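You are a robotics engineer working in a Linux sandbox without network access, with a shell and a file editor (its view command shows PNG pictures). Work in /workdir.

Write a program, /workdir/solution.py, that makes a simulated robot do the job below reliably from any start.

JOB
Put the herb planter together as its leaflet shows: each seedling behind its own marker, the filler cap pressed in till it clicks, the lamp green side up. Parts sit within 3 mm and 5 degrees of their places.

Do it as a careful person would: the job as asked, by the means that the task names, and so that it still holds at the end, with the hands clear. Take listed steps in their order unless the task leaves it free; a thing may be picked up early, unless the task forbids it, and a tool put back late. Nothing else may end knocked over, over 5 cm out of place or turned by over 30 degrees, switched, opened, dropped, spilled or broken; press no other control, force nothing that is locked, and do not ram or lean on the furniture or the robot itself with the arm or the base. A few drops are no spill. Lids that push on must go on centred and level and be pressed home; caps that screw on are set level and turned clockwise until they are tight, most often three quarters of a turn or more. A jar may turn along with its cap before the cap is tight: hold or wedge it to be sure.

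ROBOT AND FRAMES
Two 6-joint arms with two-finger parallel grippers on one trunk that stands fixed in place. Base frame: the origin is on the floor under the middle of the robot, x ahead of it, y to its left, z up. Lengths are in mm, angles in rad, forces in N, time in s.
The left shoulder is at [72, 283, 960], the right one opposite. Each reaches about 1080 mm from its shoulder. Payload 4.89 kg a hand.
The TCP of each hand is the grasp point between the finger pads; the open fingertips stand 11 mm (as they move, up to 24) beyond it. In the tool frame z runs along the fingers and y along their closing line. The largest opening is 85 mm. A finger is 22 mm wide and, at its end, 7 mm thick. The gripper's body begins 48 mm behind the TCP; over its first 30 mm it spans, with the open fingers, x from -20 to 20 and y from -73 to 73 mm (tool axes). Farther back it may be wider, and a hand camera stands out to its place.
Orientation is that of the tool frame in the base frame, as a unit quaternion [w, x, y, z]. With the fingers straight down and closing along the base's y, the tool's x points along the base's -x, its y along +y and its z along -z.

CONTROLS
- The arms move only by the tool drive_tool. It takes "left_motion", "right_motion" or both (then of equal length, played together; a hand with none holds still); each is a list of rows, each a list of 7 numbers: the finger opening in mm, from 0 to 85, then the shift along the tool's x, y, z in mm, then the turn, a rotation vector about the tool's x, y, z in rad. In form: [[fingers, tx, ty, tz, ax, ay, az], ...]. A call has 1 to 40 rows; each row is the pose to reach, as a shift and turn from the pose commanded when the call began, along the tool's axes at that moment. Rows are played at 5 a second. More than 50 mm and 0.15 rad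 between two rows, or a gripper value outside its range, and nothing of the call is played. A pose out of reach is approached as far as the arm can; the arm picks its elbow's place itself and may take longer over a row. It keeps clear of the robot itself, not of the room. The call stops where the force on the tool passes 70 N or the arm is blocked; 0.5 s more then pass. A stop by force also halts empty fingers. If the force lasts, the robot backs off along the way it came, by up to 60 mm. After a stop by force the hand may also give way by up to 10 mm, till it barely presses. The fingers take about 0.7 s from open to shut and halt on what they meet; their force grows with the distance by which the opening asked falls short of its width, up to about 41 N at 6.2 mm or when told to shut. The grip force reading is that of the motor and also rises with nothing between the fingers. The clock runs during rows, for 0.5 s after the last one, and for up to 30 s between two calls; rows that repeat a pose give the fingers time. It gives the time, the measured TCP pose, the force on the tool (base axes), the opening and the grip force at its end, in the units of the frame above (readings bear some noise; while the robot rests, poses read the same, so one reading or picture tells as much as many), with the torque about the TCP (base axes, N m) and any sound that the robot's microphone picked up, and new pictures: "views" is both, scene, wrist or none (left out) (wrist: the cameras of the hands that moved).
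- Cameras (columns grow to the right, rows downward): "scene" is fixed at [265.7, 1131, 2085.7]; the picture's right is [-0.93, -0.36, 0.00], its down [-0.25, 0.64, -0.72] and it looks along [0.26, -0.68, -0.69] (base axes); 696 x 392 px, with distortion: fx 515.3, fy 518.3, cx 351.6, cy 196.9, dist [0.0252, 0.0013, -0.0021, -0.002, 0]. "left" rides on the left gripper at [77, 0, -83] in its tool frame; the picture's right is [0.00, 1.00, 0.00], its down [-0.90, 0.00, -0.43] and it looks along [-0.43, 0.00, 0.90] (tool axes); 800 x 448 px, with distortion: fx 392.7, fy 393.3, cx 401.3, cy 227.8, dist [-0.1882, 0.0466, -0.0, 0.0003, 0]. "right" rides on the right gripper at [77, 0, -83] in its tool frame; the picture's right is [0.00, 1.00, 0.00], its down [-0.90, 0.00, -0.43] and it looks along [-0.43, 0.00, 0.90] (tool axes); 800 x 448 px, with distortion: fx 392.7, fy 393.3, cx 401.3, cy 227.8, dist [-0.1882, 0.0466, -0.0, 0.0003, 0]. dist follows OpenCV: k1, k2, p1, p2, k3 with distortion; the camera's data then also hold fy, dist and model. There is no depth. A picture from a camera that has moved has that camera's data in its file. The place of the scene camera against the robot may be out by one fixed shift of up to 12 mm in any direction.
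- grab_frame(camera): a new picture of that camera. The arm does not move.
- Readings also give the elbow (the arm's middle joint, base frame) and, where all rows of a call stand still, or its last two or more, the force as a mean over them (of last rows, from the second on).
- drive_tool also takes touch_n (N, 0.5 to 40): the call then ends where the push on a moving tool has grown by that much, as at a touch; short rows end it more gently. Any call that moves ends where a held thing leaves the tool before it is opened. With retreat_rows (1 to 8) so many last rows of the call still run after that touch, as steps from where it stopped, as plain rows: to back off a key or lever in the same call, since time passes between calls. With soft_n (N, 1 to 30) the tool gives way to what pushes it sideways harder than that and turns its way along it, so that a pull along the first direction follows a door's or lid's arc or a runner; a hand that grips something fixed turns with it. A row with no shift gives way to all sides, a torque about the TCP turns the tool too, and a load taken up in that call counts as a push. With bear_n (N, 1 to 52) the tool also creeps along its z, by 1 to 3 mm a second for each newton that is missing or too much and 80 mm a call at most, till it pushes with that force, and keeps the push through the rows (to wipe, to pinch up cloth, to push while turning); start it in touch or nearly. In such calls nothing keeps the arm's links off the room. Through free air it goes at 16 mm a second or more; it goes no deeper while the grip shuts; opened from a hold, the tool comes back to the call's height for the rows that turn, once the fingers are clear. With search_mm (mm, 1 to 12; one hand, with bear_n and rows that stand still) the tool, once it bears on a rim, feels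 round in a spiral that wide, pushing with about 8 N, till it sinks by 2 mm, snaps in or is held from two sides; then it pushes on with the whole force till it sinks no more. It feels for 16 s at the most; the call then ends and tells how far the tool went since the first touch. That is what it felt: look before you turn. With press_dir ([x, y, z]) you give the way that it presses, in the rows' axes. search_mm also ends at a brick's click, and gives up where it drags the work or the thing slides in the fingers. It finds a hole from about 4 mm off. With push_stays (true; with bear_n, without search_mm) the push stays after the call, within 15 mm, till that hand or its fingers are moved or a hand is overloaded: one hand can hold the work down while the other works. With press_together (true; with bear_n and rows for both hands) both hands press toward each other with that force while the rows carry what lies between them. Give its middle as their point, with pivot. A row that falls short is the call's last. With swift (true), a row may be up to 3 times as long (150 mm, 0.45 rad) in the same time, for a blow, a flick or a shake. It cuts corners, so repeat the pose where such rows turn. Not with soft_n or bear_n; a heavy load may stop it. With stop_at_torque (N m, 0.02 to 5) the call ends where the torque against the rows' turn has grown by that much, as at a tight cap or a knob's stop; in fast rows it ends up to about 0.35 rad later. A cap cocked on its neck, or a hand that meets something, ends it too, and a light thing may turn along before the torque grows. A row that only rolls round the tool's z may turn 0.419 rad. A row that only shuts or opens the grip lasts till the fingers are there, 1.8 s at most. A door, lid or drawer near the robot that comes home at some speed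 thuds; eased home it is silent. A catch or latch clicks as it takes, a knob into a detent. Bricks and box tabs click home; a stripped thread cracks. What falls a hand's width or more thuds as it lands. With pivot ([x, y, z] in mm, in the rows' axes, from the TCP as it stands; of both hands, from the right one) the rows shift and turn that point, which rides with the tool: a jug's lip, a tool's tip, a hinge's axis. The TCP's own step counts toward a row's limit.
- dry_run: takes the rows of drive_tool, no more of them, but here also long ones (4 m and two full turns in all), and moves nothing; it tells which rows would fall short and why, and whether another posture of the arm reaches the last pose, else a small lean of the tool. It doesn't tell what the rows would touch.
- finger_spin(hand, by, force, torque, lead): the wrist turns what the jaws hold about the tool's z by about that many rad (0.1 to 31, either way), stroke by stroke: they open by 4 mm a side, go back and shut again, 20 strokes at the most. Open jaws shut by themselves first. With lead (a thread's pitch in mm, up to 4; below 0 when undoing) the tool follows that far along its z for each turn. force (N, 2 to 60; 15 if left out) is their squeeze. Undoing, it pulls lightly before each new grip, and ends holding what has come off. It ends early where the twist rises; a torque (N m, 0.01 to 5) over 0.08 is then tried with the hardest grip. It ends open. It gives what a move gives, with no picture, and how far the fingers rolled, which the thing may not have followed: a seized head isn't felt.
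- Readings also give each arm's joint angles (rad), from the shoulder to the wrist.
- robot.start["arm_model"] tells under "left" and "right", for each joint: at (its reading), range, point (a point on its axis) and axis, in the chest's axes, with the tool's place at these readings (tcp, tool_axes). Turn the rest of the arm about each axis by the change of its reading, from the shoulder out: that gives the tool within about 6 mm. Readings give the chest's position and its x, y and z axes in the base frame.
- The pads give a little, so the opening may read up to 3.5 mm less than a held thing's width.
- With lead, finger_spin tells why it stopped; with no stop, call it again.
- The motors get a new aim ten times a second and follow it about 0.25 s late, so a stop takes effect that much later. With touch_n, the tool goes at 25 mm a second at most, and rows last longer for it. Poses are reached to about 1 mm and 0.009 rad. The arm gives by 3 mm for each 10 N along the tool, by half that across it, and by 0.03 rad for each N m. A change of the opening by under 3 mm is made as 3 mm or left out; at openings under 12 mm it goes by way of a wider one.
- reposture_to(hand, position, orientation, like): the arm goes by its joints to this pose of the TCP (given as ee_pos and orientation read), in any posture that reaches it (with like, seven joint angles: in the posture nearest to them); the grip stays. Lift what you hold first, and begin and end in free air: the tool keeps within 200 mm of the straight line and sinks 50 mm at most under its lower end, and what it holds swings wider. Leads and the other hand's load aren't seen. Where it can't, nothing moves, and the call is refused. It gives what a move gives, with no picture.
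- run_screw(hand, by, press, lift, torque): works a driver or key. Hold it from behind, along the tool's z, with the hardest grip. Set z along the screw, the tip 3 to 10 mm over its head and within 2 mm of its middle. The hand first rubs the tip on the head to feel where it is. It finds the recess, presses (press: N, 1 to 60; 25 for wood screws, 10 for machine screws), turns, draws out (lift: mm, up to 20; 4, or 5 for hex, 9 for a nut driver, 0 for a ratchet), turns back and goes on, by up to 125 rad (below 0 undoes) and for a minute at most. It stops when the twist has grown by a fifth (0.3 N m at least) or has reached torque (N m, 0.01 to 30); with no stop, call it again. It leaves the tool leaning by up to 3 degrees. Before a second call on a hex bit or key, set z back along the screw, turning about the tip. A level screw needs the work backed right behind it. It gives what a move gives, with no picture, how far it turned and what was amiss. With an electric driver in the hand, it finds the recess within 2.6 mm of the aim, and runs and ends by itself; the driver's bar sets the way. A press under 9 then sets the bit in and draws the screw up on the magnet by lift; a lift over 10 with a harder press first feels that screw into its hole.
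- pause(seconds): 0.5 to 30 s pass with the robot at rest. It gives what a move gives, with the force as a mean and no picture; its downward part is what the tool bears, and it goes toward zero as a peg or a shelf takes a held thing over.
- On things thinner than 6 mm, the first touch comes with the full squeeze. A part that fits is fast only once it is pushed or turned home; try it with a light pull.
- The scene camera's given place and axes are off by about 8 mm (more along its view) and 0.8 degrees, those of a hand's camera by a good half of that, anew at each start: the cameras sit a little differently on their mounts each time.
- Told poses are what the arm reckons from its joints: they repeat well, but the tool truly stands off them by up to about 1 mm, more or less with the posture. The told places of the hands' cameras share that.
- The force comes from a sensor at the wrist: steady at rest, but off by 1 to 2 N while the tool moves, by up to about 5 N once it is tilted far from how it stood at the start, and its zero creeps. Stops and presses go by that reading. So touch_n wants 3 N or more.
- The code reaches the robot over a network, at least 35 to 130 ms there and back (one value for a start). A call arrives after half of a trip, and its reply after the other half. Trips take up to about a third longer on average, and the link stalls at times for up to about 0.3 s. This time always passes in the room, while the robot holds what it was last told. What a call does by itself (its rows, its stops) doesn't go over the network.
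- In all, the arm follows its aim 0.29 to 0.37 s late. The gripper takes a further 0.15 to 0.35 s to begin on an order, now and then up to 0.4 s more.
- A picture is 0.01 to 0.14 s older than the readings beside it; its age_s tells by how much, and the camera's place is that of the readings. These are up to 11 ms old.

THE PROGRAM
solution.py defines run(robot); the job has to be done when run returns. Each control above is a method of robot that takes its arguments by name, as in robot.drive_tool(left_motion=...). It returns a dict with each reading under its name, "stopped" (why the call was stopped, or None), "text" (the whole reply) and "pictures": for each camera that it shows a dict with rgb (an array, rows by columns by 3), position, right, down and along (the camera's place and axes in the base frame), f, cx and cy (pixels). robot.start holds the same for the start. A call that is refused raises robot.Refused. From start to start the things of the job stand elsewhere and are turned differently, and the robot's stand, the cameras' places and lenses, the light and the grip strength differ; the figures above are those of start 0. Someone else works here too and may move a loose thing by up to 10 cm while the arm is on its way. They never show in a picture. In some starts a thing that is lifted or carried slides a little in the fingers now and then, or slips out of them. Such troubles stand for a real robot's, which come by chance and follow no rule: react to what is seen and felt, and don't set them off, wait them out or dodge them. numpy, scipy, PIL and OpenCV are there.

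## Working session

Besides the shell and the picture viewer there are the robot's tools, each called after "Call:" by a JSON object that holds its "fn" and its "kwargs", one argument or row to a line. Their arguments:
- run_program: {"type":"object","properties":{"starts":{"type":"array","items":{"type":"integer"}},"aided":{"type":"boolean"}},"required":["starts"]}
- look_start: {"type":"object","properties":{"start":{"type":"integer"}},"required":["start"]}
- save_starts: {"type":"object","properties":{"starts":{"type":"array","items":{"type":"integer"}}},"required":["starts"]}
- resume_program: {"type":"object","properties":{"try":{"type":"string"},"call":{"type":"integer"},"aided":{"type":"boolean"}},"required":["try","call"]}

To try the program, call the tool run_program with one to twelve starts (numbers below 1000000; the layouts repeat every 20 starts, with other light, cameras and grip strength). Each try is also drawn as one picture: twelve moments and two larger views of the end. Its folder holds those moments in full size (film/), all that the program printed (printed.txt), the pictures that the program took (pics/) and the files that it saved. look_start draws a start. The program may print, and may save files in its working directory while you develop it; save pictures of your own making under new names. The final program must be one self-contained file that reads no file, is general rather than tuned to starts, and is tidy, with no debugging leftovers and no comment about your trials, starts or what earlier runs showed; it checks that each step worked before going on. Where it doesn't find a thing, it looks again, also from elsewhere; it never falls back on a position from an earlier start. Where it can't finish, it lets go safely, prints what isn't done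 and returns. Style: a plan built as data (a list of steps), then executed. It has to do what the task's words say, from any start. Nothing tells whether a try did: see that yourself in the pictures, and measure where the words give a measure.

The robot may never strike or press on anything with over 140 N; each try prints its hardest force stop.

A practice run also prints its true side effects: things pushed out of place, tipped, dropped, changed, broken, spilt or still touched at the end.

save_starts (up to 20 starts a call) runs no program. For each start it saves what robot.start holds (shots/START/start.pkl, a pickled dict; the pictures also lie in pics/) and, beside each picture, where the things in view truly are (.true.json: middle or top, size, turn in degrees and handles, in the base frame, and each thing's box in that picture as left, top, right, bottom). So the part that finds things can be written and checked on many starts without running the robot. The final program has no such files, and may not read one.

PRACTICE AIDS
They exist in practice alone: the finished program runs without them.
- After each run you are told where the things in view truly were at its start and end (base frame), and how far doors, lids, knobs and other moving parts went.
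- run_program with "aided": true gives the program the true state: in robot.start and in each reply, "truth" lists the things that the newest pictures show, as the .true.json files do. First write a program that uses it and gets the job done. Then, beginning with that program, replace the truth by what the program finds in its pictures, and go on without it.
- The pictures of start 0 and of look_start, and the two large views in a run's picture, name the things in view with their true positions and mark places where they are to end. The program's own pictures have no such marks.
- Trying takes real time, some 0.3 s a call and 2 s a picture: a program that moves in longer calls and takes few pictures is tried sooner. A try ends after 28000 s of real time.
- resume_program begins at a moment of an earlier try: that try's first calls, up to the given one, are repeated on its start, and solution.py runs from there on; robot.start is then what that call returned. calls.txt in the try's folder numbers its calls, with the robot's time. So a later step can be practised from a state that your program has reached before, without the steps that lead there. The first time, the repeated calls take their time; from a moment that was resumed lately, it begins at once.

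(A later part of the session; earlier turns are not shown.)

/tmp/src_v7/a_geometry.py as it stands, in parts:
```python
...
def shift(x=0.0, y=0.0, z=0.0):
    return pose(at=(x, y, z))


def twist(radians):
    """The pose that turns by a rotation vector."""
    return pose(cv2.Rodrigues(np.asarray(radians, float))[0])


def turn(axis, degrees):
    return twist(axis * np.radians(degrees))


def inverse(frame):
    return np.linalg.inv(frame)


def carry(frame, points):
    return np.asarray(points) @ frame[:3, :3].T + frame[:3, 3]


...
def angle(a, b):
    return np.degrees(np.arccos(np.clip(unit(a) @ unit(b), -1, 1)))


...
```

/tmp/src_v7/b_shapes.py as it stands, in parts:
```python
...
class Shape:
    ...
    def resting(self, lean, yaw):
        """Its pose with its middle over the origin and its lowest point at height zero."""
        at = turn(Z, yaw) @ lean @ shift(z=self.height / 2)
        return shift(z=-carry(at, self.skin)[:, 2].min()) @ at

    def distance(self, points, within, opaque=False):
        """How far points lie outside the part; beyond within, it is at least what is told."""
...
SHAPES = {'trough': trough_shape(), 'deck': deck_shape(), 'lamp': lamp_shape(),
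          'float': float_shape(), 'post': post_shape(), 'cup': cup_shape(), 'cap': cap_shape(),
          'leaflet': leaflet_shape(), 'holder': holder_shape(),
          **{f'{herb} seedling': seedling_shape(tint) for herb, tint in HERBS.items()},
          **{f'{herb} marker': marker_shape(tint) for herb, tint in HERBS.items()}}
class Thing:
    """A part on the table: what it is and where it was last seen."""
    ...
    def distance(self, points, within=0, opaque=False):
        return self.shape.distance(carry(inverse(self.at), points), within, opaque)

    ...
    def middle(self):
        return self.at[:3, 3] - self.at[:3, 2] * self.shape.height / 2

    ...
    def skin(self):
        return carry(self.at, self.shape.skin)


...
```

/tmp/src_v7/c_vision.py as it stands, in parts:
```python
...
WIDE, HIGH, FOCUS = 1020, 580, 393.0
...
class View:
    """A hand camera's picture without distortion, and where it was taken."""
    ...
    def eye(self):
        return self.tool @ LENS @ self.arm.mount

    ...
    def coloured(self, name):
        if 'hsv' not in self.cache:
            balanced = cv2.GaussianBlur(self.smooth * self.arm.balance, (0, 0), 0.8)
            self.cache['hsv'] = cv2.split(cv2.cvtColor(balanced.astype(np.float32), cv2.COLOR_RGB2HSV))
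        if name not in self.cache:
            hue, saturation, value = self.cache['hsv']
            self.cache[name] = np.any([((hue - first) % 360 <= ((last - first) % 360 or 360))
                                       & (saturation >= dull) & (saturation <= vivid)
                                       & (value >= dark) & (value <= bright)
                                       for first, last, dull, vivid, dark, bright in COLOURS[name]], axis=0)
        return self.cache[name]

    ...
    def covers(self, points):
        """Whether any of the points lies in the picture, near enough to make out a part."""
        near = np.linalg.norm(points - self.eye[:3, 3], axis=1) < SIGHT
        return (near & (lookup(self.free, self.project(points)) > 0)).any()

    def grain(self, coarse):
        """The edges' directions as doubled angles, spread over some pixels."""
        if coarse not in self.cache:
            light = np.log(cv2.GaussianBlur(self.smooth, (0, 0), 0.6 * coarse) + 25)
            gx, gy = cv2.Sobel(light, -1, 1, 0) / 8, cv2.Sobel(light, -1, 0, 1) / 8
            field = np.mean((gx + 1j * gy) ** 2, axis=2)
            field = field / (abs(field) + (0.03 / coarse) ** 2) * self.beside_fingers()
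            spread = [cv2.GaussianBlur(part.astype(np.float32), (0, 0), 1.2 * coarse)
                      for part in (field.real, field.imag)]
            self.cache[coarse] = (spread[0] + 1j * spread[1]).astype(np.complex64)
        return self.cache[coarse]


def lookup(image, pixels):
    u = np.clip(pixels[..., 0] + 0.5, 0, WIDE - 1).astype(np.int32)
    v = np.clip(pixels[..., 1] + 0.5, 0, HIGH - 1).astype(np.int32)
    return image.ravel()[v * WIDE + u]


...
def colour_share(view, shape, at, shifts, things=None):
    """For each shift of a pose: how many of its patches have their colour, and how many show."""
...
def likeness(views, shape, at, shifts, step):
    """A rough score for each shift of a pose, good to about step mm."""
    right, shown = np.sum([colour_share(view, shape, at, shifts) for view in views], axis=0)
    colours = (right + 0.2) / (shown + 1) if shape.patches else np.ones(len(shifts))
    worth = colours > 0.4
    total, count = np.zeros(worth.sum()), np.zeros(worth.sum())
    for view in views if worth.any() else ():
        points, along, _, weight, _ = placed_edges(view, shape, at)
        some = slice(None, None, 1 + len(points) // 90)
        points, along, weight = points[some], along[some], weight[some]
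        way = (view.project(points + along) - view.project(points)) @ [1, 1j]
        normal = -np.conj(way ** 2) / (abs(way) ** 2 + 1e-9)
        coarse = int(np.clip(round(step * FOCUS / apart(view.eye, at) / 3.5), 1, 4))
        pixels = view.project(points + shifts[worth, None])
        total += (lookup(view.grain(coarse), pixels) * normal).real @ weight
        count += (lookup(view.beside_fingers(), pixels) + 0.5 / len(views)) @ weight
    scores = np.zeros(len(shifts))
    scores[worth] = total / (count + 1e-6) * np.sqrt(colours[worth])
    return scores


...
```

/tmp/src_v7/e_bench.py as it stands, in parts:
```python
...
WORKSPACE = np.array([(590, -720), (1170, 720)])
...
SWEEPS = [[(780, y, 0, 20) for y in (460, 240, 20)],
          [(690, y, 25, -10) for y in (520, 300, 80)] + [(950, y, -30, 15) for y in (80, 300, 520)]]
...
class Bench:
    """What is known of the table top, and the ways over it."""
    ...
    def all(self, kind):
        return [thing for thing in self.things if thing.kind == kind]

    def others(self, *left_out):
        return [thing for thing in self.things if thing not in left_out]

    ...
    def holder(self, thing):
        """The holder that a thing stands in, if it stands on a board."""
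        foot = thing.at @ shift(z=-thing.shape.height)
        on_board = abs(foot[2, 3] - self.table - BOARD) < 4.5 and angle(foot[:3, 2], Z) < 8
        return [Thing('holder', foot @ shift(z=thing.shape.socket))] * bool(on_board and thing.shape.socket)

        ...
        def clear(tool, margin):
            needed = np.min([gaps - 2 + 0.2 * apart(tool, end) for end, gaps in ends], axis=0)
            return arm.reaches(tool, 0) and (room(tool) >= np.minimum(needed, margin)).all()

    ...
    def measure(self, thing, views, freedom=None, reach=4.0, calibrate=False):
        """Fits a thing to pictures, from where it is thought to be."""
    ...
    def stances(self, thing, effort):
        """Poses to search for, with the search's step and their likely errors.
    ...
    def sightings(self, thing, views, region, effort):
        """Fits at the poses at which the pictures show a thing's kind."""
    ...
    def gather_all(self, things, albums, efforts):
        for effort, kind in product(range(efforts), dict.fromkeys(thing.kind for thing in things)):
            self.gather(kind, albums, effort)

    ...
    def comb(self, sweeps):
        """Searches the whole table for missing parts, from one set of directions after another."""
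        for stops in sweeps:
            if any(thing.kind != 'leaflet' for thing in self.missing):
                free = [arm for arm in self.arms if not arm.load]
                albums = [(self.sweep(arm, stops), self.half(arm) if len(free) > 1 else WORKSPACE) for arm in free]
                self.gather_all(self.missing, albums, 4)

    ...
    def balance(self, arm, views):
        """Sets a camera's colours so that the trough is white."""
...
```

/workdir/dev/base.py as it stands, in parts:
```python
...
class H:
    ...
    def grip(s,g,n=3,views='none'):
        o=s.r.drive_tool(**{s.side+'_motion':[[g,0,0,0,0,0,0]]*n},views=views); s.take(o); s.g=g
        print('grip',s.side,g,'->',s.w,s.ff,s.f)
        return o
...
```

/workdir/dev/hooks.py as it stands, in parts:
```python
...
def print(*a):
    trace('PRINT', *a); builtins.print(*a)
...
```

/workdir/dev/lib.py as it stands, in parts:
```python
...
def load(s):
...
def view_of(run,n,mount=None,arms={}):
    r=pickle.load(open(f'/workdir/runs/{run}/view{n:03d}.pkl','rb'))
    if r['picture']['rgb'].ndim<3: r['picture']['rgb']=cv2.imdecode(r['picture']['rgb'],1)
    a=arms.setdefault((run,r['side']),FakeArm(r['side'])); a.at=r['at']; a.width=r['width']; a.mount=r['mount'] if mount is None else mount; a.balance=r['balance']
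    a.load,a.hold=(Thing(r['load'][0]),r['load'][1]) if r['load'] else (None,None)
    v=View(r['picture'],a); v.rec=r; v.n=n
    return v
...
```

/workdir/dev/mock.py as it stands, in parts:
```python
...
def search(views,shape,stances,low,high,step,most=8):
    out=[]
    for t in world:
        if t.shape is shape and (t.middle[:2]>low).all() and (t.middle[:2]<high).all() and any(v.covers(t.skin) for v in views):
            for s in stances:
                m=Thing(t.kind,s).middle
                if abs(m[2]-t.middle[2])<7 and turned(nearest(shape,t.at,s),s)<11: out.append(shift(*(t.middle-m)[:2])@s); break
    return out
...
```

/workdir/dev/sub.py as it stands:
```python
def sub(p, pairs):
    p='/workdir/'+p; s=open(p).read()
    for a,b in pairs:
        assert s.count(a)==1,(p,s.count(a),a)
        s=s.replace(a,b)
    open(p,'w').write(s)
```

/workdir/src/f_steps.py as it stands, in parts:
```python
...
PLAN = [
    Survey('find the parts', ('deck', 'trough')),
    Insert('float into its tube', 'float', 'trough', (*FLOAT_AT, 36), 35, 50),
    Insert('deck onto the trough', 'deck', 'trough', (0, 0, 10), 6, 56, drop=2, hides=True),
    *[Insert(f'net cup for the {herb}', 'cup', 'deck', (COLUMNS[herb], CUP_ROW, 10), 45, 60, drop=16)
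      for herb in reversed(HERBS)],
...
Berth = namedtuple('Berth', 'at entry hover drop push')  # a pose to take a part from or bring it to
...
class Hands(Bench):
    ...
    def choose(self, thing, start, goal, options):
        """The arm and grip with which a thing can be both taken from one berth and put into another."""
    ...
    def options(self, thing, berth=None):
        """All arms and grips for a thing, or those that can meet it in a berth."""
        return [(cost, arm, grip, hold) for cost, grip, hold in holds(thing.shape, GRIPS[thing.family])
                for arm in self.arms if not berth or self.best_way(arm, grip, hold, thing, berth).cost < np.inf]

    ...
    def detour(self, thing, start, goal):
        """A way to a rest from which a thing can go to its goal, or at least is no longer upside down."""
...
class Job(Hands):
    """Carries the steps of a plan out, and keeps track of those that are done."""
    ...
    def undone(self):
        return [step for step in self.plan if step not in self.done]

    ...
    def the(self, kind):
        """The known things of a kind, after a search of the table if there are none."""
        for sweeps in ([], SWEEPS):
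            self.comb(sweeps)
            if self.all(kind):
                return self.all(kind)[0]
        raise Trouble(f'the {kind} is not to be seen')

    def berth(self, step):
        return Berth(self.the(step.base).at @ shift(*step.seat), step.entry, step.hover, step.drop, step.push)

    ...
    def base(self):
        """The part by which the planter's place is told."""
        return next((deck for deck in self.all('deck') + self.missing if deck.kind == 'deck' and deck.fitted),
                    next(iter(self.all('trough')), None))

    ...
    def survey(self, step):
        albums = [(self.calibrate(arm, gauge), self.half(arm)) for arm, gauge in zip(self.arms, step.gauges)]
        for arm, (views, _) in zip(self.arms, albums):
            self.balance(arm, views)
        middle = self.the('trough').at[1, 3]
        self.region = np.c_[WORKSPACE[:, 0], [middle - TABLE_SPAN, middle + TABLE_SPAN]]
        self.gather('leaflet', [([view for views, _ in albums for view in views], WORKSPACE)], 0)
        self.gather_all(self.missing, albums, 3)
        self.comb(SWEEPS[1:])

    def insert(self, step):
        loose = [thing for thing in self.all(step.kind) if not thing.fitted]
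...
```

```bash
cd /workdir; cat dev/lib.py dev/sv.py dev/sf.py; ls dev
```

```text
import glob, pickle, time, sys
_src=''.join(open(f).read() for f in sorted(glob.glob('/workdir/src/*.py')))
exec(compile(_src,'src','exec'),globals())
STARTS=(0,4,5,7,8,10,11,12,14,17,18,19)
class FakeArm:
    def __init__(s,side):
        s.side=side; s.width=85; s.camera_offset=np.zeros(3); s.mount=np.eye(4); s.balance=np.ones(3,np.float32); s.load=None
def load(s):
    L=pickle.load(open(f'/workdir/runs/006_start{s}/log.pkl','rb'))
    arms={k:FakeArm(k) for k in ('left','right')}
    views=[]
    offs={'left':[],'right':[]}
    for o in L:
        side=list(o['pictures'])[0]; a=arms[side]; a.width=o[side+'_grip_width']; a.at=shift(*o[side+'_ee_pos'])
        v=View(o['pictures'][side],a); views.append(v)
    truth={}
    for o in L:
        for t in o['truth']: truth[(t['name'],tuple(t['centre']))]=t
    return arms,views,list(truth.values())
NAMES={'planter trough':'trough','water-level float':'float','planter deck':'deck','net cup':'cup','lamp post':'post','grow lamp':'lamp','filler cap':'cap'}
def true_pose(t):
    k=NAMES.get(t['name'],t['name'])
    if k not in SHAPES: return k,None
    top=t['foot_top_z'][1]
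    if 'seedling' in k: top=t['foot_top_z'][0]+68
    return k,shift(t['centre'][0],t['centre'][1],top)@turn(Z,t['yaw'])
def draw(view,items,img=None,scale=1):
    im=(view.rgb[:,:,::-1].copy() if img is None else img)
    if scale!=1 and img is None: im=cv2.resize(im,None,fx=scale,fy=scale,interpolation=cv2.INTER_CUBIC)
    for shape,at,col in items:
        p=placed_edges(view,shape,at)[0]; it=Thing.__new__(Thing); it.shape=shape; it.at=at
        p=p[view.shows(p,[it])]
        for u in (view.project(p)+0.5)*scale-0.5: cv2.circle(im,(int(round(u[0]*16)),int(round(u[1]*16))),12,col,-1,cv2.LINE_AA,4)
    return im
np.set_printoptions(precision=2,suppress=True,linewidth=200)
def view_of(run,n,mount=None,arms={}):
    r=pickle.load(open(f'/workdir/runs/{run}/view{n:03d}.pkl','rb'))
    if r['picture']['rgb'].ndim<3: r['picture']['rgb']=cv2.imdecode(r['picture']['rgb'],1)
    a=arms.setdefault((run,r['side']),FakeArm(r['side'])); a.at=r['at']; a.width=r['width']; a.mount=r['mount'] if mount is None else mount; a.balance=r['balance']
    a.load,a.hold=(Thing(r['load'][0]),r['load'][1]) if r['load'] else (None,None)
    v=View(r['picture'],a); v.rec=r; v.n=n
    return v
def fits_of(run): return pickle.load(open(f'/workdir/runs/{run}/fits.pkl','rb'))
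def label(im,t):
    cv2.putText(im,str(t),(6,22),0,0.7,(0,0,0),4); cv2.putText(im,str(t),(6,22),0,0.7,(0,255,255),2); return im
def sheet(ims,cols,path):
    while len(ims)%cols: ims.append(np.zeros_like(ims[0]))
    cv2.imwrite('/workdir/v/'+path,np.vstack([np.hstack(ims[i:i+cols]) for i in range(0,len(ims),cols)]))
from lib import *
# raw views: run n n n
run=sys.argv[1]; ns=[int(a) for a in sys.argv[2:]]
ims=[label(view_of(run,n).rec['picture']['rgb'][:,:,::-1].copy(),n) for n in ns]
if len(ims)>6: ims=[cv2.resize(i,None,fx=0.65,fy=0.65,interpolation=cv2.INTER_AREA) for i in ims]
sheet(ims,min(len(ims),2 if len(ims)<=6 else 3),'sv.png')
from lib import *
# fit overlays: run fit#[:view,view] ...   (crops around the part)
def overlay(run,f,n,tag,S=400):
    v=view_of(run,n,f['mount']); sh=SHAPES[f['kind']]
    if f['at'][2,3]<300 and abs(f['at'][0,3])<300: v=v.in_tool_frame()
    u=np.clip(v.project(carry(f['at'],sh.skin)),0,[WIDE,HIGH]); c=(u.min(0)+u.max(0))/2; half=max((u.max(0)-u.min(0)).max()/2+10,40); sc=S/2/half
    M=np.array([[sc,0,S/2-sc*c[0]],[0,sc,S/2-sc*c[1]]])
    im=cv2.warpAffine(v.rgb[:,:,::-1],M,(S,S),flags=cv2.INTER_CUBIC)
    p,nr,tg,w,cl=find_edges(v,sh,f['at'],[Thing(f['kind'],f['at'])]+[Thing(*t) for t in f['things']],2.0)
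    miss=dot(v.project(p)-tg,nr)*min(1,apart(v.eye,f['at'])/200)
    for q,m,c_ in zip(v.project(p)@M[:,:2].T+M[:,2],miss,cl):
        cv2.circle(im,(int(q[0]*16),int(q[1]*16)),18,(0,255,0) if abs(m)<0.9 and c_>0.25 else (0,0,255),-1,cv2.LINE_AA,4)
    return label(im,f"{tag} {f['kind']} v{n}")
if __name__=='__main__':
    run=sys.argv[1]; F=fits_of(run); jobs=[]
    for a in sys.argv[2:]:
        k=int(a.split(':')[0]); f=F[k]
        jobs+=[(f,n,f'#{k}') for n in ([int(x) for x in a.split(':')[1].split(',')] if ':' in a else f['views'][-2:])]
    S=400 if len(jobs)>4 else 700
    ims=[overlay(run,*j,S) for j in jobs]
    sheet(ims,min(len(ims),4 if len(ims)>6 else 3 if len(ims)>4 else 2),'sf.png')
base.py
crop.py
e1.py
e10.py
e2.py
e2b.py
e3.py
e4.py
e5.py
e6.py
e7.py
e8.py
e9.py
fit0.py
hooks.py
lib.py
mock.py
mocks.sh
mounts.pkl
mounts2.pkl
mounts3.pkl
pinch.py
refine.py
refit.py
sf.py
sub.py
sv.py
t1.py
t10.py
t11.py
t12.py
t13.py
t14.py
t15.py
t16.py
t17.py
t18.py
t19.py
t2.py
t20.py
t21.py
t3.py
t4.py
t5.py
t6.py
t7.py
t8.py
t9.py
```

```bash
cd /workdir; python3 dev/sv.py 043_start307 81 82 84 87; grep -n "\.rgb" src/*.py
```

```text
src/c_vision.py:31:        self.rgb = cv2.remap(rgb, u, v, cv2.INTER_CUBIC, borderMode=cv2.BORDER_REPLICATE)
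src/c_vision.py:32:        self.smooth = cv2.GaussianBlur(self.rgb.astype(np.float32), (0, 0), 0.7)
```

View /workdir/v/sv.png

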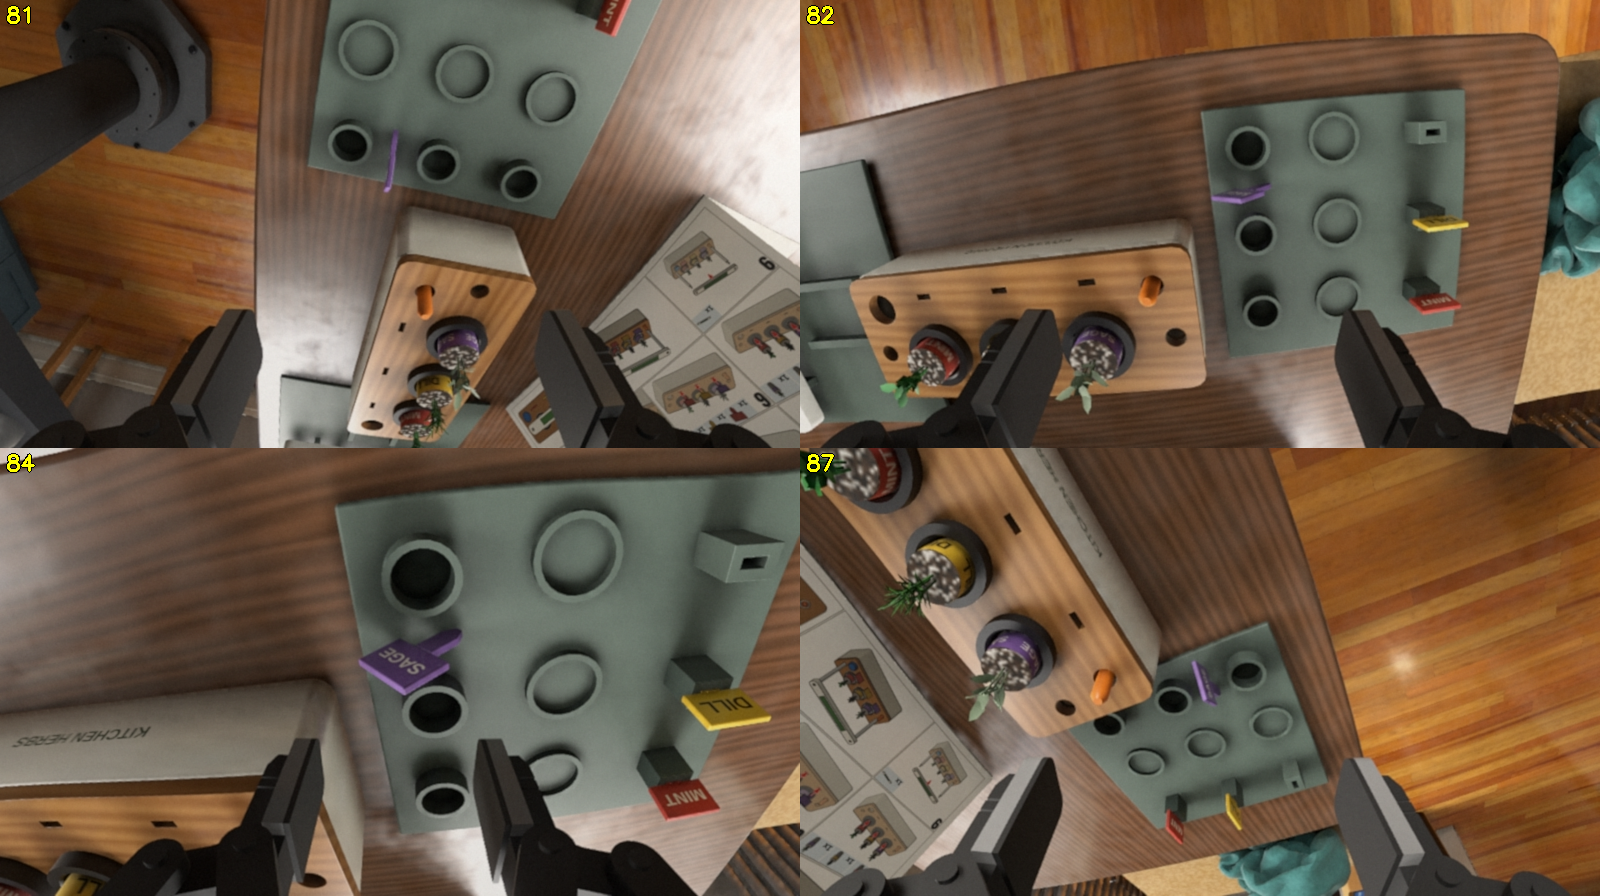

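```bash
cd /workdir; for r in runs/043_* runs/029_* runs/022_*; do echo "== $r $(grep -c FETCH $r/trace.txt)"; grep -h "SLIDE\|has left\|slid in" $r/trace.txt | cut -c1-140 | head -8; done; grep -h "LOWERED" runs/043_*/trace.txt | awk '{k=$4; if ($5!="left") k=$5; for(i=1;i<=NF;i++) if($i=="left"){v=$(i+1);break}; a[k]=a[k]" "v} END{for(k in a) print k, a[k]}'; grep -c "search_mm" runs/043_*/trace.txt
```

```text
== runs/043_start300 17
== runs/043_start303 0
== runs/043_start305 15
  77.0  122   SLIDE float [0.82 0.1  2.18] [ 0.18 -1.76 -0.06]
== runs/043_start307 10
 104.1  411   SLIDE dill seedling [-0.25  0.45  1.41] [ 0.16 -1.49 -0.  ]
 114.2  559 PRINT sage marker: the sage marker has left the left hand
== runs/043_start308 16
== runs/043_start312 15
== runs/043_start314 17
 114.2  513   SLIDE sage seedling [-0.29  0.17  0.54] [ 0.41 -1.57  0.  ]
== runs/043_start318 15
 112.6  680   SLIDE mint marker [-2.22  0.21  1.09] [-0.28 10.21  0.11]
 121.2  905   SLIDE lamp [-0.22  0.74 -1.16] [ 0.04 -0.96  0.07]
 122.8  918   SLIDE lamp [0.   0.08 0.29] [-0.07 -0.04  0.14]
== runs/029_start201 43
  64.1  372 PRINT net cup for the sage: the cup has left the left hand
  68.0  416 PRINT net cup for the sage: the cup has left the left hand
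1885.2 2444   SLIDE cup [-6.47  0.27  4.38] [-0.07  1.07 -0.1 ]
5694.0 7305   SLIDE cup [-2.95  0.27  3.45] [-0.07 -1.19 -0.13]
== runs/029_start202 15
== runs/029_start204 16
== runs/029_start209 15
== runs/029_start213 15
  66.6  608   SLIDE mint marker [-1.31 -0.2   2.13] [ 0.13 -0.63  0.08]
== runs/029_start216 2
  52.5  254   SLIDE deck [-0.31 -1.2   3.94] [ 0.47 -0.17  0.17]
  52.5  254 PRINT deck onto the trough: the deck has slid in the fingers
== runs/022_start100 17
  50.3  201 PRINT deck onto the trough: the deck has left the right hand
 157.9  940   SLIDE dill marker [-2.79 -0.83  8.59] [0.45 0.46 0.08]
 157.9  940 PRINT dill marker: the dill marker has slid in the fingers
== runs/022_start101 16
== runs/022_start102 15
== runs/022_start119 15
  51.0  352   SLIDE sage seedling [-1.52  0.26  2.13] [ 0.2  -0.48  0.  ]
cap  -1.2 -0.8 0.5 -0.5 -1.1 -1.7
seedling  0.1 -0.1 -0.6 -0.3 0.1 -0.0 -0.3 -0.1 -0.9 -0.4 -0.8 -1.1 -0.4 -0.3 -0.3 -0.1 -0.8 -0.4 -0.1 -0.0 -0.2
marker  0.5 0.1 -0.3 0.5 0.4 0.2 -0.1 0.1 -0.3 0.1 0.0 -0.5 -0.6 0.1 -1.6 -0.2 0.6 -0.5
deck  0.3 0.3 -0.3 0.7 0.5 0.3 0.2
cup  0.4 0.1 0.1 -0.1 -0.1 0.2 -0.2 0.3 -0.1 0.1 -0.0 0.4 0.6 0.7 0.4 0.3 -0.0 0.3 -0.1 0.2 -0.1 -0.4 0.3
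lamp  1.8 0.5 2.4 0.7 1.7 1.2
post  0.0 -0.5 -1.3 0.1 0.2 0.1 0.2 -2.0 -0.7 -0.6 -0.1 -0.7
float  1.1 -0.5 2.0 1.9 1.6 1.7 1.7
runs/043_start300/trace.txt:1
runs/043_start303/trace.txt:0
runs/043_start305/trace.txt:2
runs/043_start307/trace.txt:0
runs/043_start308/trace.txt:3
runs/043_start312/trace.txt:1
runs/043_start314/trace.txt:2
runs/043_start318/trace.txt:2
```

```bash
cd /workdir; for r in runs/043_start3{00,05,07,08,12,14,18}; do echo "== $r"; awk '/FETCH/{k=$4" "$5; f=1} f&&/call.* w (0.0|33.0|48.5) /{for(i=1;i<=NF;i++) if($i=="w") printf "%s %s/%s; ", k, $(i+2), $(i+3); f=0}' $r/trace.txt | sed 's/\[[0-9.]*//g'; echo; done; grep -h "call 190" runs/043_start307/trace.txt; awk '/STATE.*mint marker/{f=1} f' runs/043_start318/trace.txt | head -30 | cut -c1-200
```

```text
== runs/043_start300
float  12.0/28.0; deck  29.1/28.0; cup  51.9/8.8; cup  51.9/8.9; cup  51.9/10.2; cup  51.9/9.5; sage marker 38.1/27.9; dill marker 38.1/28.3; mint marker 38.1/27.3; cap  35.7/18.0; post  14.1/28.1; post  14.1/27.8; lamp  36.0/27.7; 
== runs/043_start305
float  11.8/27.0; deck  29.2/26.7; cup  51.4/10.1; cup  51.4/9.5; cup  52.5/10.8; sage marker 38.1/26.6; dill marker 38.1/26.3; mint marker 38.1/26.1; cap  35.5/15.6; post  14.1/26.7; post  14.1/27.1; lamp  35.9/26.3; 
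== runs/043_start307
float  12.0/22.8; deck  29.2/22.5; cup  52.9/9.6; cup  52.4/8.2; cup  52.4/8.0; sage marker 38.0/22.8; 
== runs/043_start308
float  12.1/29.3; deck  29.2/28.6; cup  52.0/9.1; cup  52.0/9.3; cup  52.0/10.6; cup  52.0/9.2; sage marker 38.1/29.3; dill marker 38.1/29.7; mint marker 38.1/29.1; cap  35.5/18.1; post  13.9/28.2; post  13.9/28.5; lamp  36.0/29.1; 
== runs/043_start312
float  12.1/41.6; deck  29.1/41.8; cup  51.5/11.9; cup  52.7/15.7; cup  51.5/11.8; sage marker 38.1/41.5; dill marker 38.1/41.4; mint marker 38.1/41.9; cap  35.6/19.3; post  13.9/41.5; post  13.9/41.3; lamp  36.0/42.0; 
== runs/043_start314
float  11.8/30.4; deck  29.2/29.9; cup  52.2/9.2; cup  52.2/9.4; cup  52.5/9.5; sage marker 38.1/30.4; dill marker 38.1/29.4; mint marker 38.1/30.1; cap  35.5/16.7; post  14.1/29.4; post  14.1/29.6; lamp  35.9/30.0; 
== runs/043_start318
float  12.0/40.8; deck  29.1/41.1; cup  52.0/10.5; cup  52.0/11.2; cup  52.8/14.7; sage marker 38.0/40.2; dill marker 38.0/41.4; mint marker 38.0/40.4; cap  35.6/18.0; post  14.0/40.3; post  14.0/41.3; lamp  35.9/40.6; 
 113.8  558   call 190 left {} [729.2, 209.6, 944.5] F [-0.2, -0.3, -0.9] w 0.0 9.7 1.5 {'stopped': 'stopped in row 14 (left hand): the held thing left the tool; the commanded pose is now the measured one', 'heard': 'thud'}
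 111.7  663 STATE 222 mint marker
 111.8  663 FETCH mint marker [822.35 310.75 810.05] left cost 5.9 ((0, 0, -7), 90, 38, 14) tilt 0 slack 195 roll -4
 111.9  668 view 87 left [810.4 312.  881.1] call 223
 111.9  668   fit#324 mint marker [87] [823.28 310.55 809.7 ] d [ 0.92 -0.2  -0.35] [-0.08  0.58 -0.13] e0.48 c0.98 n82 
 112.0  673   call 225 left {'touch_n': 5} [821.3, 310.5, 811.7] F [-1.0, 0.2, 0.2] w 49.0 48.9 0.1 
 112.0  674   call 226 left {} [821.3, 310.8, 812.0] F [-1.3, 0.2, 0.1] w 49.0 48.9 0.1 
 112.0  674 view 88 left [821.3 310.8 812. ] call 226
 112.1  674   fit#325 mint marker [88] [823.71 310.43 809.61] d [ 1.36 -0.33 -0.44] [ 0.06  0.54 -0.71] e0.52 c0.98 n82 
 112.1  674   fit#326 mint marker [87, 88] [823.13 310.6  810.05] d [ 0.77 -0.15 -0.  ] [-0.03  1.64 -0.67] e0.49 c0.99 n164 
 112.1  679   call 228 left {} [822.2, 310.3, 812.1] F [-0.9, 0.4, 0.3] w 0.0 38.0 40.4 
 112.2  680 view 89 left [822.5 310.3 850.6] call 229
 112.2  680   fit#327 mint marker [89] [0.06 0.19 1.34] d [-0.02  0.19 -0.51] [-0.18  2.4   0.13] e0.76 c0.98 n56 HAND
 112.6  680   SLIDE mint marker [-2.22  0.21  1.09] [-0.28 10.21  0.11]
 112.8  688 view 90 left [ 746.2 -121.9  915.6] call 230
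 112.9  689 view 91 left [ 746.  -121.6  901.8] call 231
 112.9  689   fit#353 mint marker [90, 91] [-4.    0.06  2.96] d [-0.06 -0.11 -0.13] [-0.08  0.41  0.01] e0.97 c0.67 n114 HAND
 113.1  689   fit#354 deck [90, 91] [789.97 -48.99 835.38] d [-0.8   0.15  0.27] [0.12 0.03 0.07] e0.82 c0.81 n253 
 113.1  691 view 92 left [ 746.7 -120.8  901. ] call 232
 113.2  691   fit#355 mint marker [90, 92] [-3.95  0.04  2.91] d [-0.01 -0.13 -0.19] [-0.07  0.4  -0.  ] e0.97 c0.67 n114 HAND
 113.3  691   fit#356 deck [90, 92] [790.16 -49.01 835.34] d [ 0.19 -0.03 -0.03] [ 0.11  0.05 -0.05] e0.85 c0.81 n250 
 113.3  694   call 234 left {'touch_n': 5} [745.0, -121.2, 892.0] F [-0.8, 0.2, 0.2] w 0.0 38.0 40.5 
 113.4  700   call 238 left {'touch_n': 5} [745.8, -120.8, 881.5] F [-0.9, -0.5, 0.7] w 0.0 38.0 40.8 
 113.4  702   call 239 left {'touch_n': 5} [745.7, -120.8, 869.2] F [-0.5, 0.1, 0.0] w 0.0 38.0 40.1 
 113.4  704   call 240 left {'touch_n': 5} [745.9, -121.1, 862.9] F [-1.5, 1.1, 4.1] w 0.0 38.0 41.1 
 113.4  704 LOWERED mint marker left -0.5 early 0.0 side [0.01 0.07] tool [ 0.18 -0.01 -0.98] roll 30
 113.4  707   call 241 left {} [746.1, -121.0, 860.7] F [-1.3, 0.0, 0.9] w 49.0 48.9 0.1 
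 113.4  708 view 93 left [ 733.4 -120.9  929.6] call 242
 113.5  708   fit#357 mint marker [93] [ 751.22 -120.93  859.9 ] d [ 0.92  0.2  -1.34] [-0.02  0.83  0.11] e0.95 c0.98 n60 
 113.5  708 STATE 242 filler cap into its hole
 114.0  708 FETCH cap [ 904.71 -466.79  777.58] right cost 7.6 ((0, 0, -5), 0, 36, 6.3) tilt 0 slack 78 roll -63
```

```bash
cd /workdir; cat > dev/t22.py <<'EOF'
"""t22.py RUN kind views... : search efforts on saved views, with time and peak memory"""
import lib, resource
from lib import *
cv2.setNumThreads(1)
run,kind=sys.argv[1:3]; efforts=[int(c) for c in sys.argv[3]]; ns=[int(a) for a in sys.argv[4:]]
views=[view_of(run,n) for n in ns]
rec=views[-1].rec
for v in views: v.arm.calibrated=True; v.arm.mount=view_of(run,ns[-1]).arm.mount; v.rec=None
b=Bench.__new__(Bench); b.arms=[]; b.table=750.; b.region=WORKSPACE; b.ghosts=[]; b.missing=[]
b.things=[Thing(*t) for t in rec['things']]
lost=[t for t in b.things if t.kind==kind]
import os
spot=np.array(eval(os.environ['SPOT'])) if 'SPOT' in os.environ else None
if spot is not None and lost: lost=[min(lost,key=lambda t:np.linalg.norm(t.middle[:2]-spot))]; b.things.remove(lost[0])
thing=Thing(kind,lost[0].at if lost else None)
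region=WORKSPACE if spot is None else spot+[[-170],[170]]
for effort in efforts:
    t=time.process_time(); fits=b.sightings(thing,views,region,effort)
    print('effort',effort,'%.1f s'%(time.process_time()-t),'rss %d MB'%(resource.getrusage(0).ru_maxrss/1024))
    for f in sorted(fits,key=weight,reverse=True)[:4]: print('   ',Thing(kind,f.at).middle,f.at[:3,2],f.at[:3,1],'e%.2f c%.2f n%d'%f[1:4])
EOF
python3 dev/t22.py 043_start303 cup 012 6 7 8 9 10 11; SPOT=720,230 python3 dev/t22.py 043_start307 "sage marker" 0123 81 82 83
```

```text
effort 0 1.6 s rss 290 MB
    [753.43 380.32 786.02] [ 0. -0.  1.] [0. 1. 0.] e0.69 c0.84 n445
    [678.44 380.43 786.04] [-0.  0.  1.] [ 0.  1. -0.] e0.65 c0.89 n377
    [1032.54  410.05  777.53] [-0.01 -0.01  1.  ] [-0.    1.    0.01] e0.65 c0.82 n230
effort 1 0.0 s rss 290 MB
effort 2 6.0 s rss 304 MB
    [753.6  380.31 786.05] [-0.01 -0.    1.  ] [-0.  1.  0.] e0.72 c0.84 n410
    [678.38 380.5  786.01] [-0. -0.  1.] [-0.  1.  0.] e0.69 c0.89 n351
    [1032.76  410.15  777.82] [-0.02 -0.01  1.  ] [-0.    1.    0.01] e0.67 c0.81 n232
effort 0 0.4 s rss 205 MB
effort 1 0.3 s rss 205 MB
effort 2 1.1 s rss 219 MB
    [715.19 239.52 773.89] [-0.13 -0.    0.99] [-0.98  0.13 -0.13] e0.62 c0.82 n227
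    [715.19 239.5  773.81] [-0.13  0.    0.99] [ 0.98 -0.13  0.13] e0.61 c0.82 n227
effort 3 4.1 s rss 219 MB
    [715.19 239.52 773.89] [-0.13 -0.    0.99] [-0.98  0.13 -0.13] e0.62 c0.82 n227
    [715.19 239.5  773.81] [-0.13  0.    0.99] [ 0.98 -0.13  0.13] e0.61 c0.82 n227
```

```bash
cd /workdir; PYTHONPATH=dev python3 - <<'EOF'
from sub import sub
sub('src/c_vision.py', [
("""        self.rgb = cv2.remap(rgb, u, v, cv2.INTER_CUBIC, borderMode=cv2.BORDER_REPLICATE)
        self.smooth = cv2.GaussianBlur(self.rgb.astype(np.float32), (0, 0), 0.7)
""", """        straight = cv2.remap(rgb, u, v, cv2.INTER_CUBIC, borderMode=cv2.BORDER_REPLICATE)
        self.smooth = cv2.GaussianBlur(straight.astype(np.float32), (0, 0), 0.7)
"""),
("""        if 'hsv' not in self.cache:
            balanced = cv2.GaussianBlur(self.smooth * self.arm.balance, (0, 0), 0.8)
            self.cache['hsv'] = cv2.split(cv2.cvtColor(balanced.astype(np.float32), cv2.COLOR_RGB2HSV))
        if name not in self.cache:
            hue, saturation, value = self.cache['hsv']
""", """        if name not in self.cache:
            balanced = cv2.GaussianBlur(self.smooth * self.arm.balance.astype(np.float32), (0, 0), 0.8)
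            hue, saturation, value = cv2.split(cv2.cvtColor(balanced, cv2.COLOR_RGB2HSV))
"""),
("""        \"\"\"The edges' directions as doubled angles, spread over some pixels.\"\"\"""",
 """        \"\"\"The edges' directions as doubled angles, in a picture so many times coarser.\"\"\""""),
("""            self.cache[coarse] = (spread[0] + 1j * spread[1]).astype(np.complex64)
""", """            self.cache[coarse] = (spread[0] + 1j * spread[1])[::coarse, ::coarse].astype(np.complex64)
"""),
("""    u = np.clip(pixels[..., 0] + 0.5, 0, WIDE - 1).astype(np.int32)
    v = np.clip(pixels[..., 1] + 0.5, 0, HIGH - 1).astype(np.int32)
    return image.ravel()[v * WIDE + u]
""", """    high, wide = image.shape
    u = np.clip(pixels[..., 0] + 0.5, 0, wide - 1).astype(np.int32)
    v = np.clip(pixels[..., 1] + 0.5, 0, high - 1).astype(np.int32)
    return image.ravel()[v * wide + u]
"""),
("(lookup(view.grain(coarse), pixels) * normal)", "(lookup(view.grain(coarse), pixels / coarse) * normal)"),
])
sub('src/f_steps.py', [
("""        self.gather_all(self.missing, albums, 3)
        self.comb(SWEEPS[1:])
""", """        self.gather_all(self.missing, albums, 3)
        albums.clear()
        self.comb(SWEEPS[1:])
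"""),
])
sub('dev/lib.py', [("    v=View(r['picture'],a); v.rec=r; v.n=n\n", "    v=View(r['picture'],a); v.rec=r; v.n=n\n    if not getattr(sys,'lean',0): v.rgb=np.clip(v.smooth,0,255).astype(np.uint8)\n")])
EOF
sed -i 's/^cv2.setNumThreads(1)/cv2.setNumThreads(1); sys.lean=1/' dev/t22.py
python3 dev/t22.py 043_start303 cup 012 6 7 8 9 10 11; SPOT=720,230 python3 dev/t22.py 043_start307 "sage marker" 0123 81 82 83; grep -n "cup" runs/043_start303/trace.txt | head
```

```text
effort 0 1.6 s rss 235 MB
    [753.43 380.32 786.02] [ 0. -0.  1.] [0. 1. 0.] e0.69 c0.84 n445
    [678.44 380.43 786.04] [-0.  0.  1.] [ 0.  1. -0.] e0.65 c0.89 n377
    [1032.54  410.05  777.53] [-0.01 -0.01  1.  ] [-0.    1.    0.01] e0.65 c0.82 n230
effort 1 0.0 s rss 235 MB
effort 2 6.3 s rss 240 MB
    [753.6  380.31 786.05] [-0.01 -0.    1.  ] [-0.  1.  0.] e0.72 c0.84 n410
    [1032.76  410.15  777.82] [-0.02 -0.01  1.  ] [-0.    1.    0.01] e0.67 c0.81 n232
effort 0 0.4 s rss 189 MB
effort 1 0.3 s rss 189 MB
effort 2 1.0 s rss 193 MB
    [715.19 239.52 773.89] [-0.13 -0.    0.99] [-0.98  0.13 -0.13] e0.62 c0.82 n227
    [715.19 239.5  773.81] [-0.13  0.    0.99] [ 0.98 -0.13  0.13] e0.61 c0.82 n227
effort 3 3.9 s rss 194 MB
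    [715.19 239.52 773.89] [-0.13 -0.    0.99] [-0.98  0.13 -0.13] e0.62 c0.82 n227
    [715.19 239.5  773.81] [-0.13  0.    0.99] [ 0.98 -0.13  0.13] e0.61 c0.82 n227
26:  19.9   77   fit#30 cup [6, 7, 8, 10, 11] [676.9  380.37 813.08] d [-0.1  -0.63 -0.67] [0.08 0.18 0.  ] e0.64 c0.95 n383 
27:  20.1   77   fit#32 cup [6, 7, 8, 10, 11] [751.86 380.16 813.11] d [-0.14 -0.84 -0.64] [0.11 0.01 0.  ] e0.70 c0.84 n439 
40:  34.3   77   searched cup 2 0
41:  42.8   77   fit#78 cup [6, 7, 8, 10, 11] [751.86 380.18 813.13] d [-0.14 -0.82 -0.62] [ 0.17 -0.1   0.  ] e0.72 c0.85 n406 
42:  42.9   77   fit#79 cup [6, 7, 8, 10, 11] [676.86 380.26 813.25] d [ 1.36 -0.74 -0.51] [0.52 0.21 0.  ] e0.70 c0.95 n344 
43:  43.2   77   fit#83 cup [10] [1076.14  457.05  750.84] d [-4.36 -0.45  0.09] [-2.66  7.39 -0.  ] e0.63 c0.93 n24 
44:  43.2   77   searched cup 2 3
```

```bash
cd /workdir; cat > /tmp/t.py <<'EOF'
import sys; sys.path.insert(0,'/workdir/dev')
import lib
from lib import *
run='043_start303'
m=shift(0.59,-0.72,-0.92)@twist(np.radians([0.09,-0.09,-0.1]))
views=[view_of(run,n,m) for n in range(6,12)]
arm=views[0].arm; arm.calibrated=True
b=Bench.__new__(Bench); b.arms=[]; b.table=750.5; b.region=np.c_[WORKSPACE[:,0],[100-505,100+505]]; b.ghosts=[]; b.missing=[]
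b.things=[Thing('trough',shift(791.57,99.69,825.67)@turn(Z,-90))]
b.balance(arm,views); print(arm.balance)
sh=SHAPES['cup']
st,step,fr=b.stances(Thing('cup'),0)
for g in search(views,sh,st,np.array([590,-60]),np.array([1170,605]),step):
    f=b.measure(Thing('cup',g),views,fr,step*1.5)
    print(g[:3,3],likeness(views,sh,g,np.zeros((1,3)),step),f.at[:3,3],f[1:4])
g=shift(1030,410,805.5)
for v in views: print(v.n, v.covers(carry(g,sh.skin)), colour_share(v,sh,g,np.zeros((1,3))), likeness([v],sh,g,np.zeros((1,3)),3), np.linalg.norm(v.eye[:3,3]-g[:3,3]))
EOF
python3 /tmp/t.py; python3 dev/sv.py 043_start303 6 7 10 11
```

```text
[0.94 0.97 1.1 ]
[1028.   411.   805.5] [0.36] [1030.32  410.28  805.4 ] (np.float64(0.7185946409428031), np.float64(0.46749999999999997), np.float64(229.10000000000002))
[677.  381.  813.5] [0.33] [676.87 380.39 813.08] (np.float64(0.6468880771898454), np.float64(0.9535211267605634), np.float64(384.5))
[752.  381.  813.5] [0.31] [751.82 380.2  813.12] (np.float64(0.7012693786975531), np.float64(0.8358024691358025), np.float64(439.7))
[1010.   405.   813.5] [0.17] [1012.8   406.81  810.98] (np.float64(0.41909053314702593), np.float64(0.6119047619047618), np.float64(216.0))
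[758.  219.  813.5] [0.11] [758.89 220.01 812.9 ] (np.float64(0.19631201908657148), np.float64(0.594), np.float64(294.0))
6 True (array([5.]), array([17.])) [0.] 581.4632820053821
7 True (array([4.]), array([11.])) [0.] 603.7294453599777
8 False (array([16.]), array([17.])) [0.39] 698.8730113727767
9 False (array([0.]), array([0.])) [0.] 333.6807663509448
10 True (array([12.]), array([12.])) [0.29] 512.6069938185283
11 False (array([11.]), array([17.])) [0.26] 719.6018206742548
```

View /workdir/v/sv.png

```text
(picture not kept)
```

```bash
cd /workdir; cat > dev/t23.py <<'EOF'
"""t23.py RUN STATE kind n [seed]: can a part that was dropped along its way be gripped?"""
import lib, os
from lib import *
cv2.setNumThreads(1)
run,call,kind,n=sys.argv[1],int(sys.argv[2]),sys.argv[3],int(sys.argv[4]); rng=np.random.default_rng(int((sys.argv[5:] or [0])[0]))
class R:
    start={f'{s}_{k}':v for s in ('left','right') for k,v in dict(orientation=[0,0,1,0],ee_pos=[500,500,1100],grip_width=85,finger_force=0).items()}
job=Job(R,PLAN); d=pickle.load(open(f'/workdir/runs/{run}/state{call:03d}.pkl','rb')); job.table=d['table']; job.missing=[]; every=[]
for v,known in d['things']:
    t=Thing(v['kind']); vars(t).update(v); every.append(t); known and job.things.append(t)
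job.done={s:None if d['done'][s.title] is None else every[d['done'][s.title]] for s in PLAN if s.title in d['done']}
step=job.undone()[0]; assert step.kind==kind,step
thing=next(t for t in job.all(kind) if not t.fitted); home=thing.at; job.things+=job.holder(thing); thing.home=thing.stand=home
goal=job.berth(step); base=job.base(); yc=job.the('trough').at[1,3]
def surface(xy):
    if abs(xy[0]-790)<60 and abs(xy[1]-yc)<150: return base.at[2,3] if base.kind=='deck' else 755
    return job.table+8*bool(635<xy[0]<885 and 175<xy[1]-yc<405 or 630<xy[0]<950 and -450<xy[1]-yc<-170)
leans=eval(os.environ['LEAN']) if 'LEAN' in os.environ else [turn(X,thing.shape.lies[0])]
for k in range(n):
    while True:
        xy=home[:2,3]+rng.uniform(0,1.1)*(goal.at-home)[:2,3]+rng.normal(0,35,2)
        at=shift(*xy,surface(xy))@thing.shape.resting(leans[k%len(leans)],rng.uniform(0,360)); skin=carry(at,thing.shape.skin)
        body=skin[carry(inverse(at),skin)[:,2]<1]
        if body[:,0].min()>600 and max(surface(p) for p in body)<=surface(xy) and all(o.distance(body+0.5*Z,10,opaque=True).min()>0 for o in job.others(thing)): break
    thing.at=at; t=time.process_time(); start=Berth(at,0,step.hover,0,0)
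    way,rest=job.plan_for(thing,step) if hasattr(job,'plan_for') else (job.choose(thing,start,goal,job.options(thing)),None)
    if way.cost==np.inf and not hasattr(job,'plan_for'): way,rest=job.detour(thing,start,goal)
    print(k,thing.middle.round()-[0,yc.round(),0],at[:3,2].round(2),'NONE' if way.cost==np.inf else f'{way.arm.side} {way.cost:.0f} {way.grip[:4]} tilt {angle(way.tool[:3,2],-at[:3,2]):.0f} lean {angle(way.tool[:3,2],-Z):.0f}',rest and f'via {rest.at[:3,3].round()} {rest.at[2,2]:.1f}','%.0f s'%(time.process_time()-t),flush=True)
EOF
grep STATE runs/043_start312/trace.txt | cut -c13-; export OMP_NUM_THREADS=1 OPENBLAS_NUM_THREADS=1; python3 dev/t23.py 043_start307 182 "sage marker" 6
```

```text
STATE 0 find the parts
STATE 16 float into its tube
STATE 33 deck onto the trough
STATE 52 net cup for the mint
STATE 70 net cup for the dill
STATE 92 net cup for the sage
STATE 109 sage seedling
STATE 131 dill seedling
STATE 155 mint seedling
STATE 181 sage marker
STATE 201 dill marker
STATE 219 mint marker
STATE 238 filler cap into its hole
STATE 257 filler cap pressed till it clicks
STATE 266 left post
STATE 284 right post
STATE 302 lamp, green side up
STATE 323 last look at the planter
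0 [724. 181. 760.] [ 0.1  -0.99  0.  ] NONE None 2 s
1 [756. 148. 837.] [-0.99  0.13  0.  ] right 109 ((0, 0, -7), 90, 38, -5) tilt 60 lean 30 None 0 s
2 [739.  45. 837.] [ 0.89 -0.45  0.  ] NONE None 2 s
3 [726. 328. 760.] [-0.8  0.6  0. ] NONE None 2 s
4 [730. 139. 837.] [-0.12 -0.99  0.  ] NONE None 2 s
5 [706. 325. 760.] [0.93 0.37 0.  ] NONE None 2 s
```

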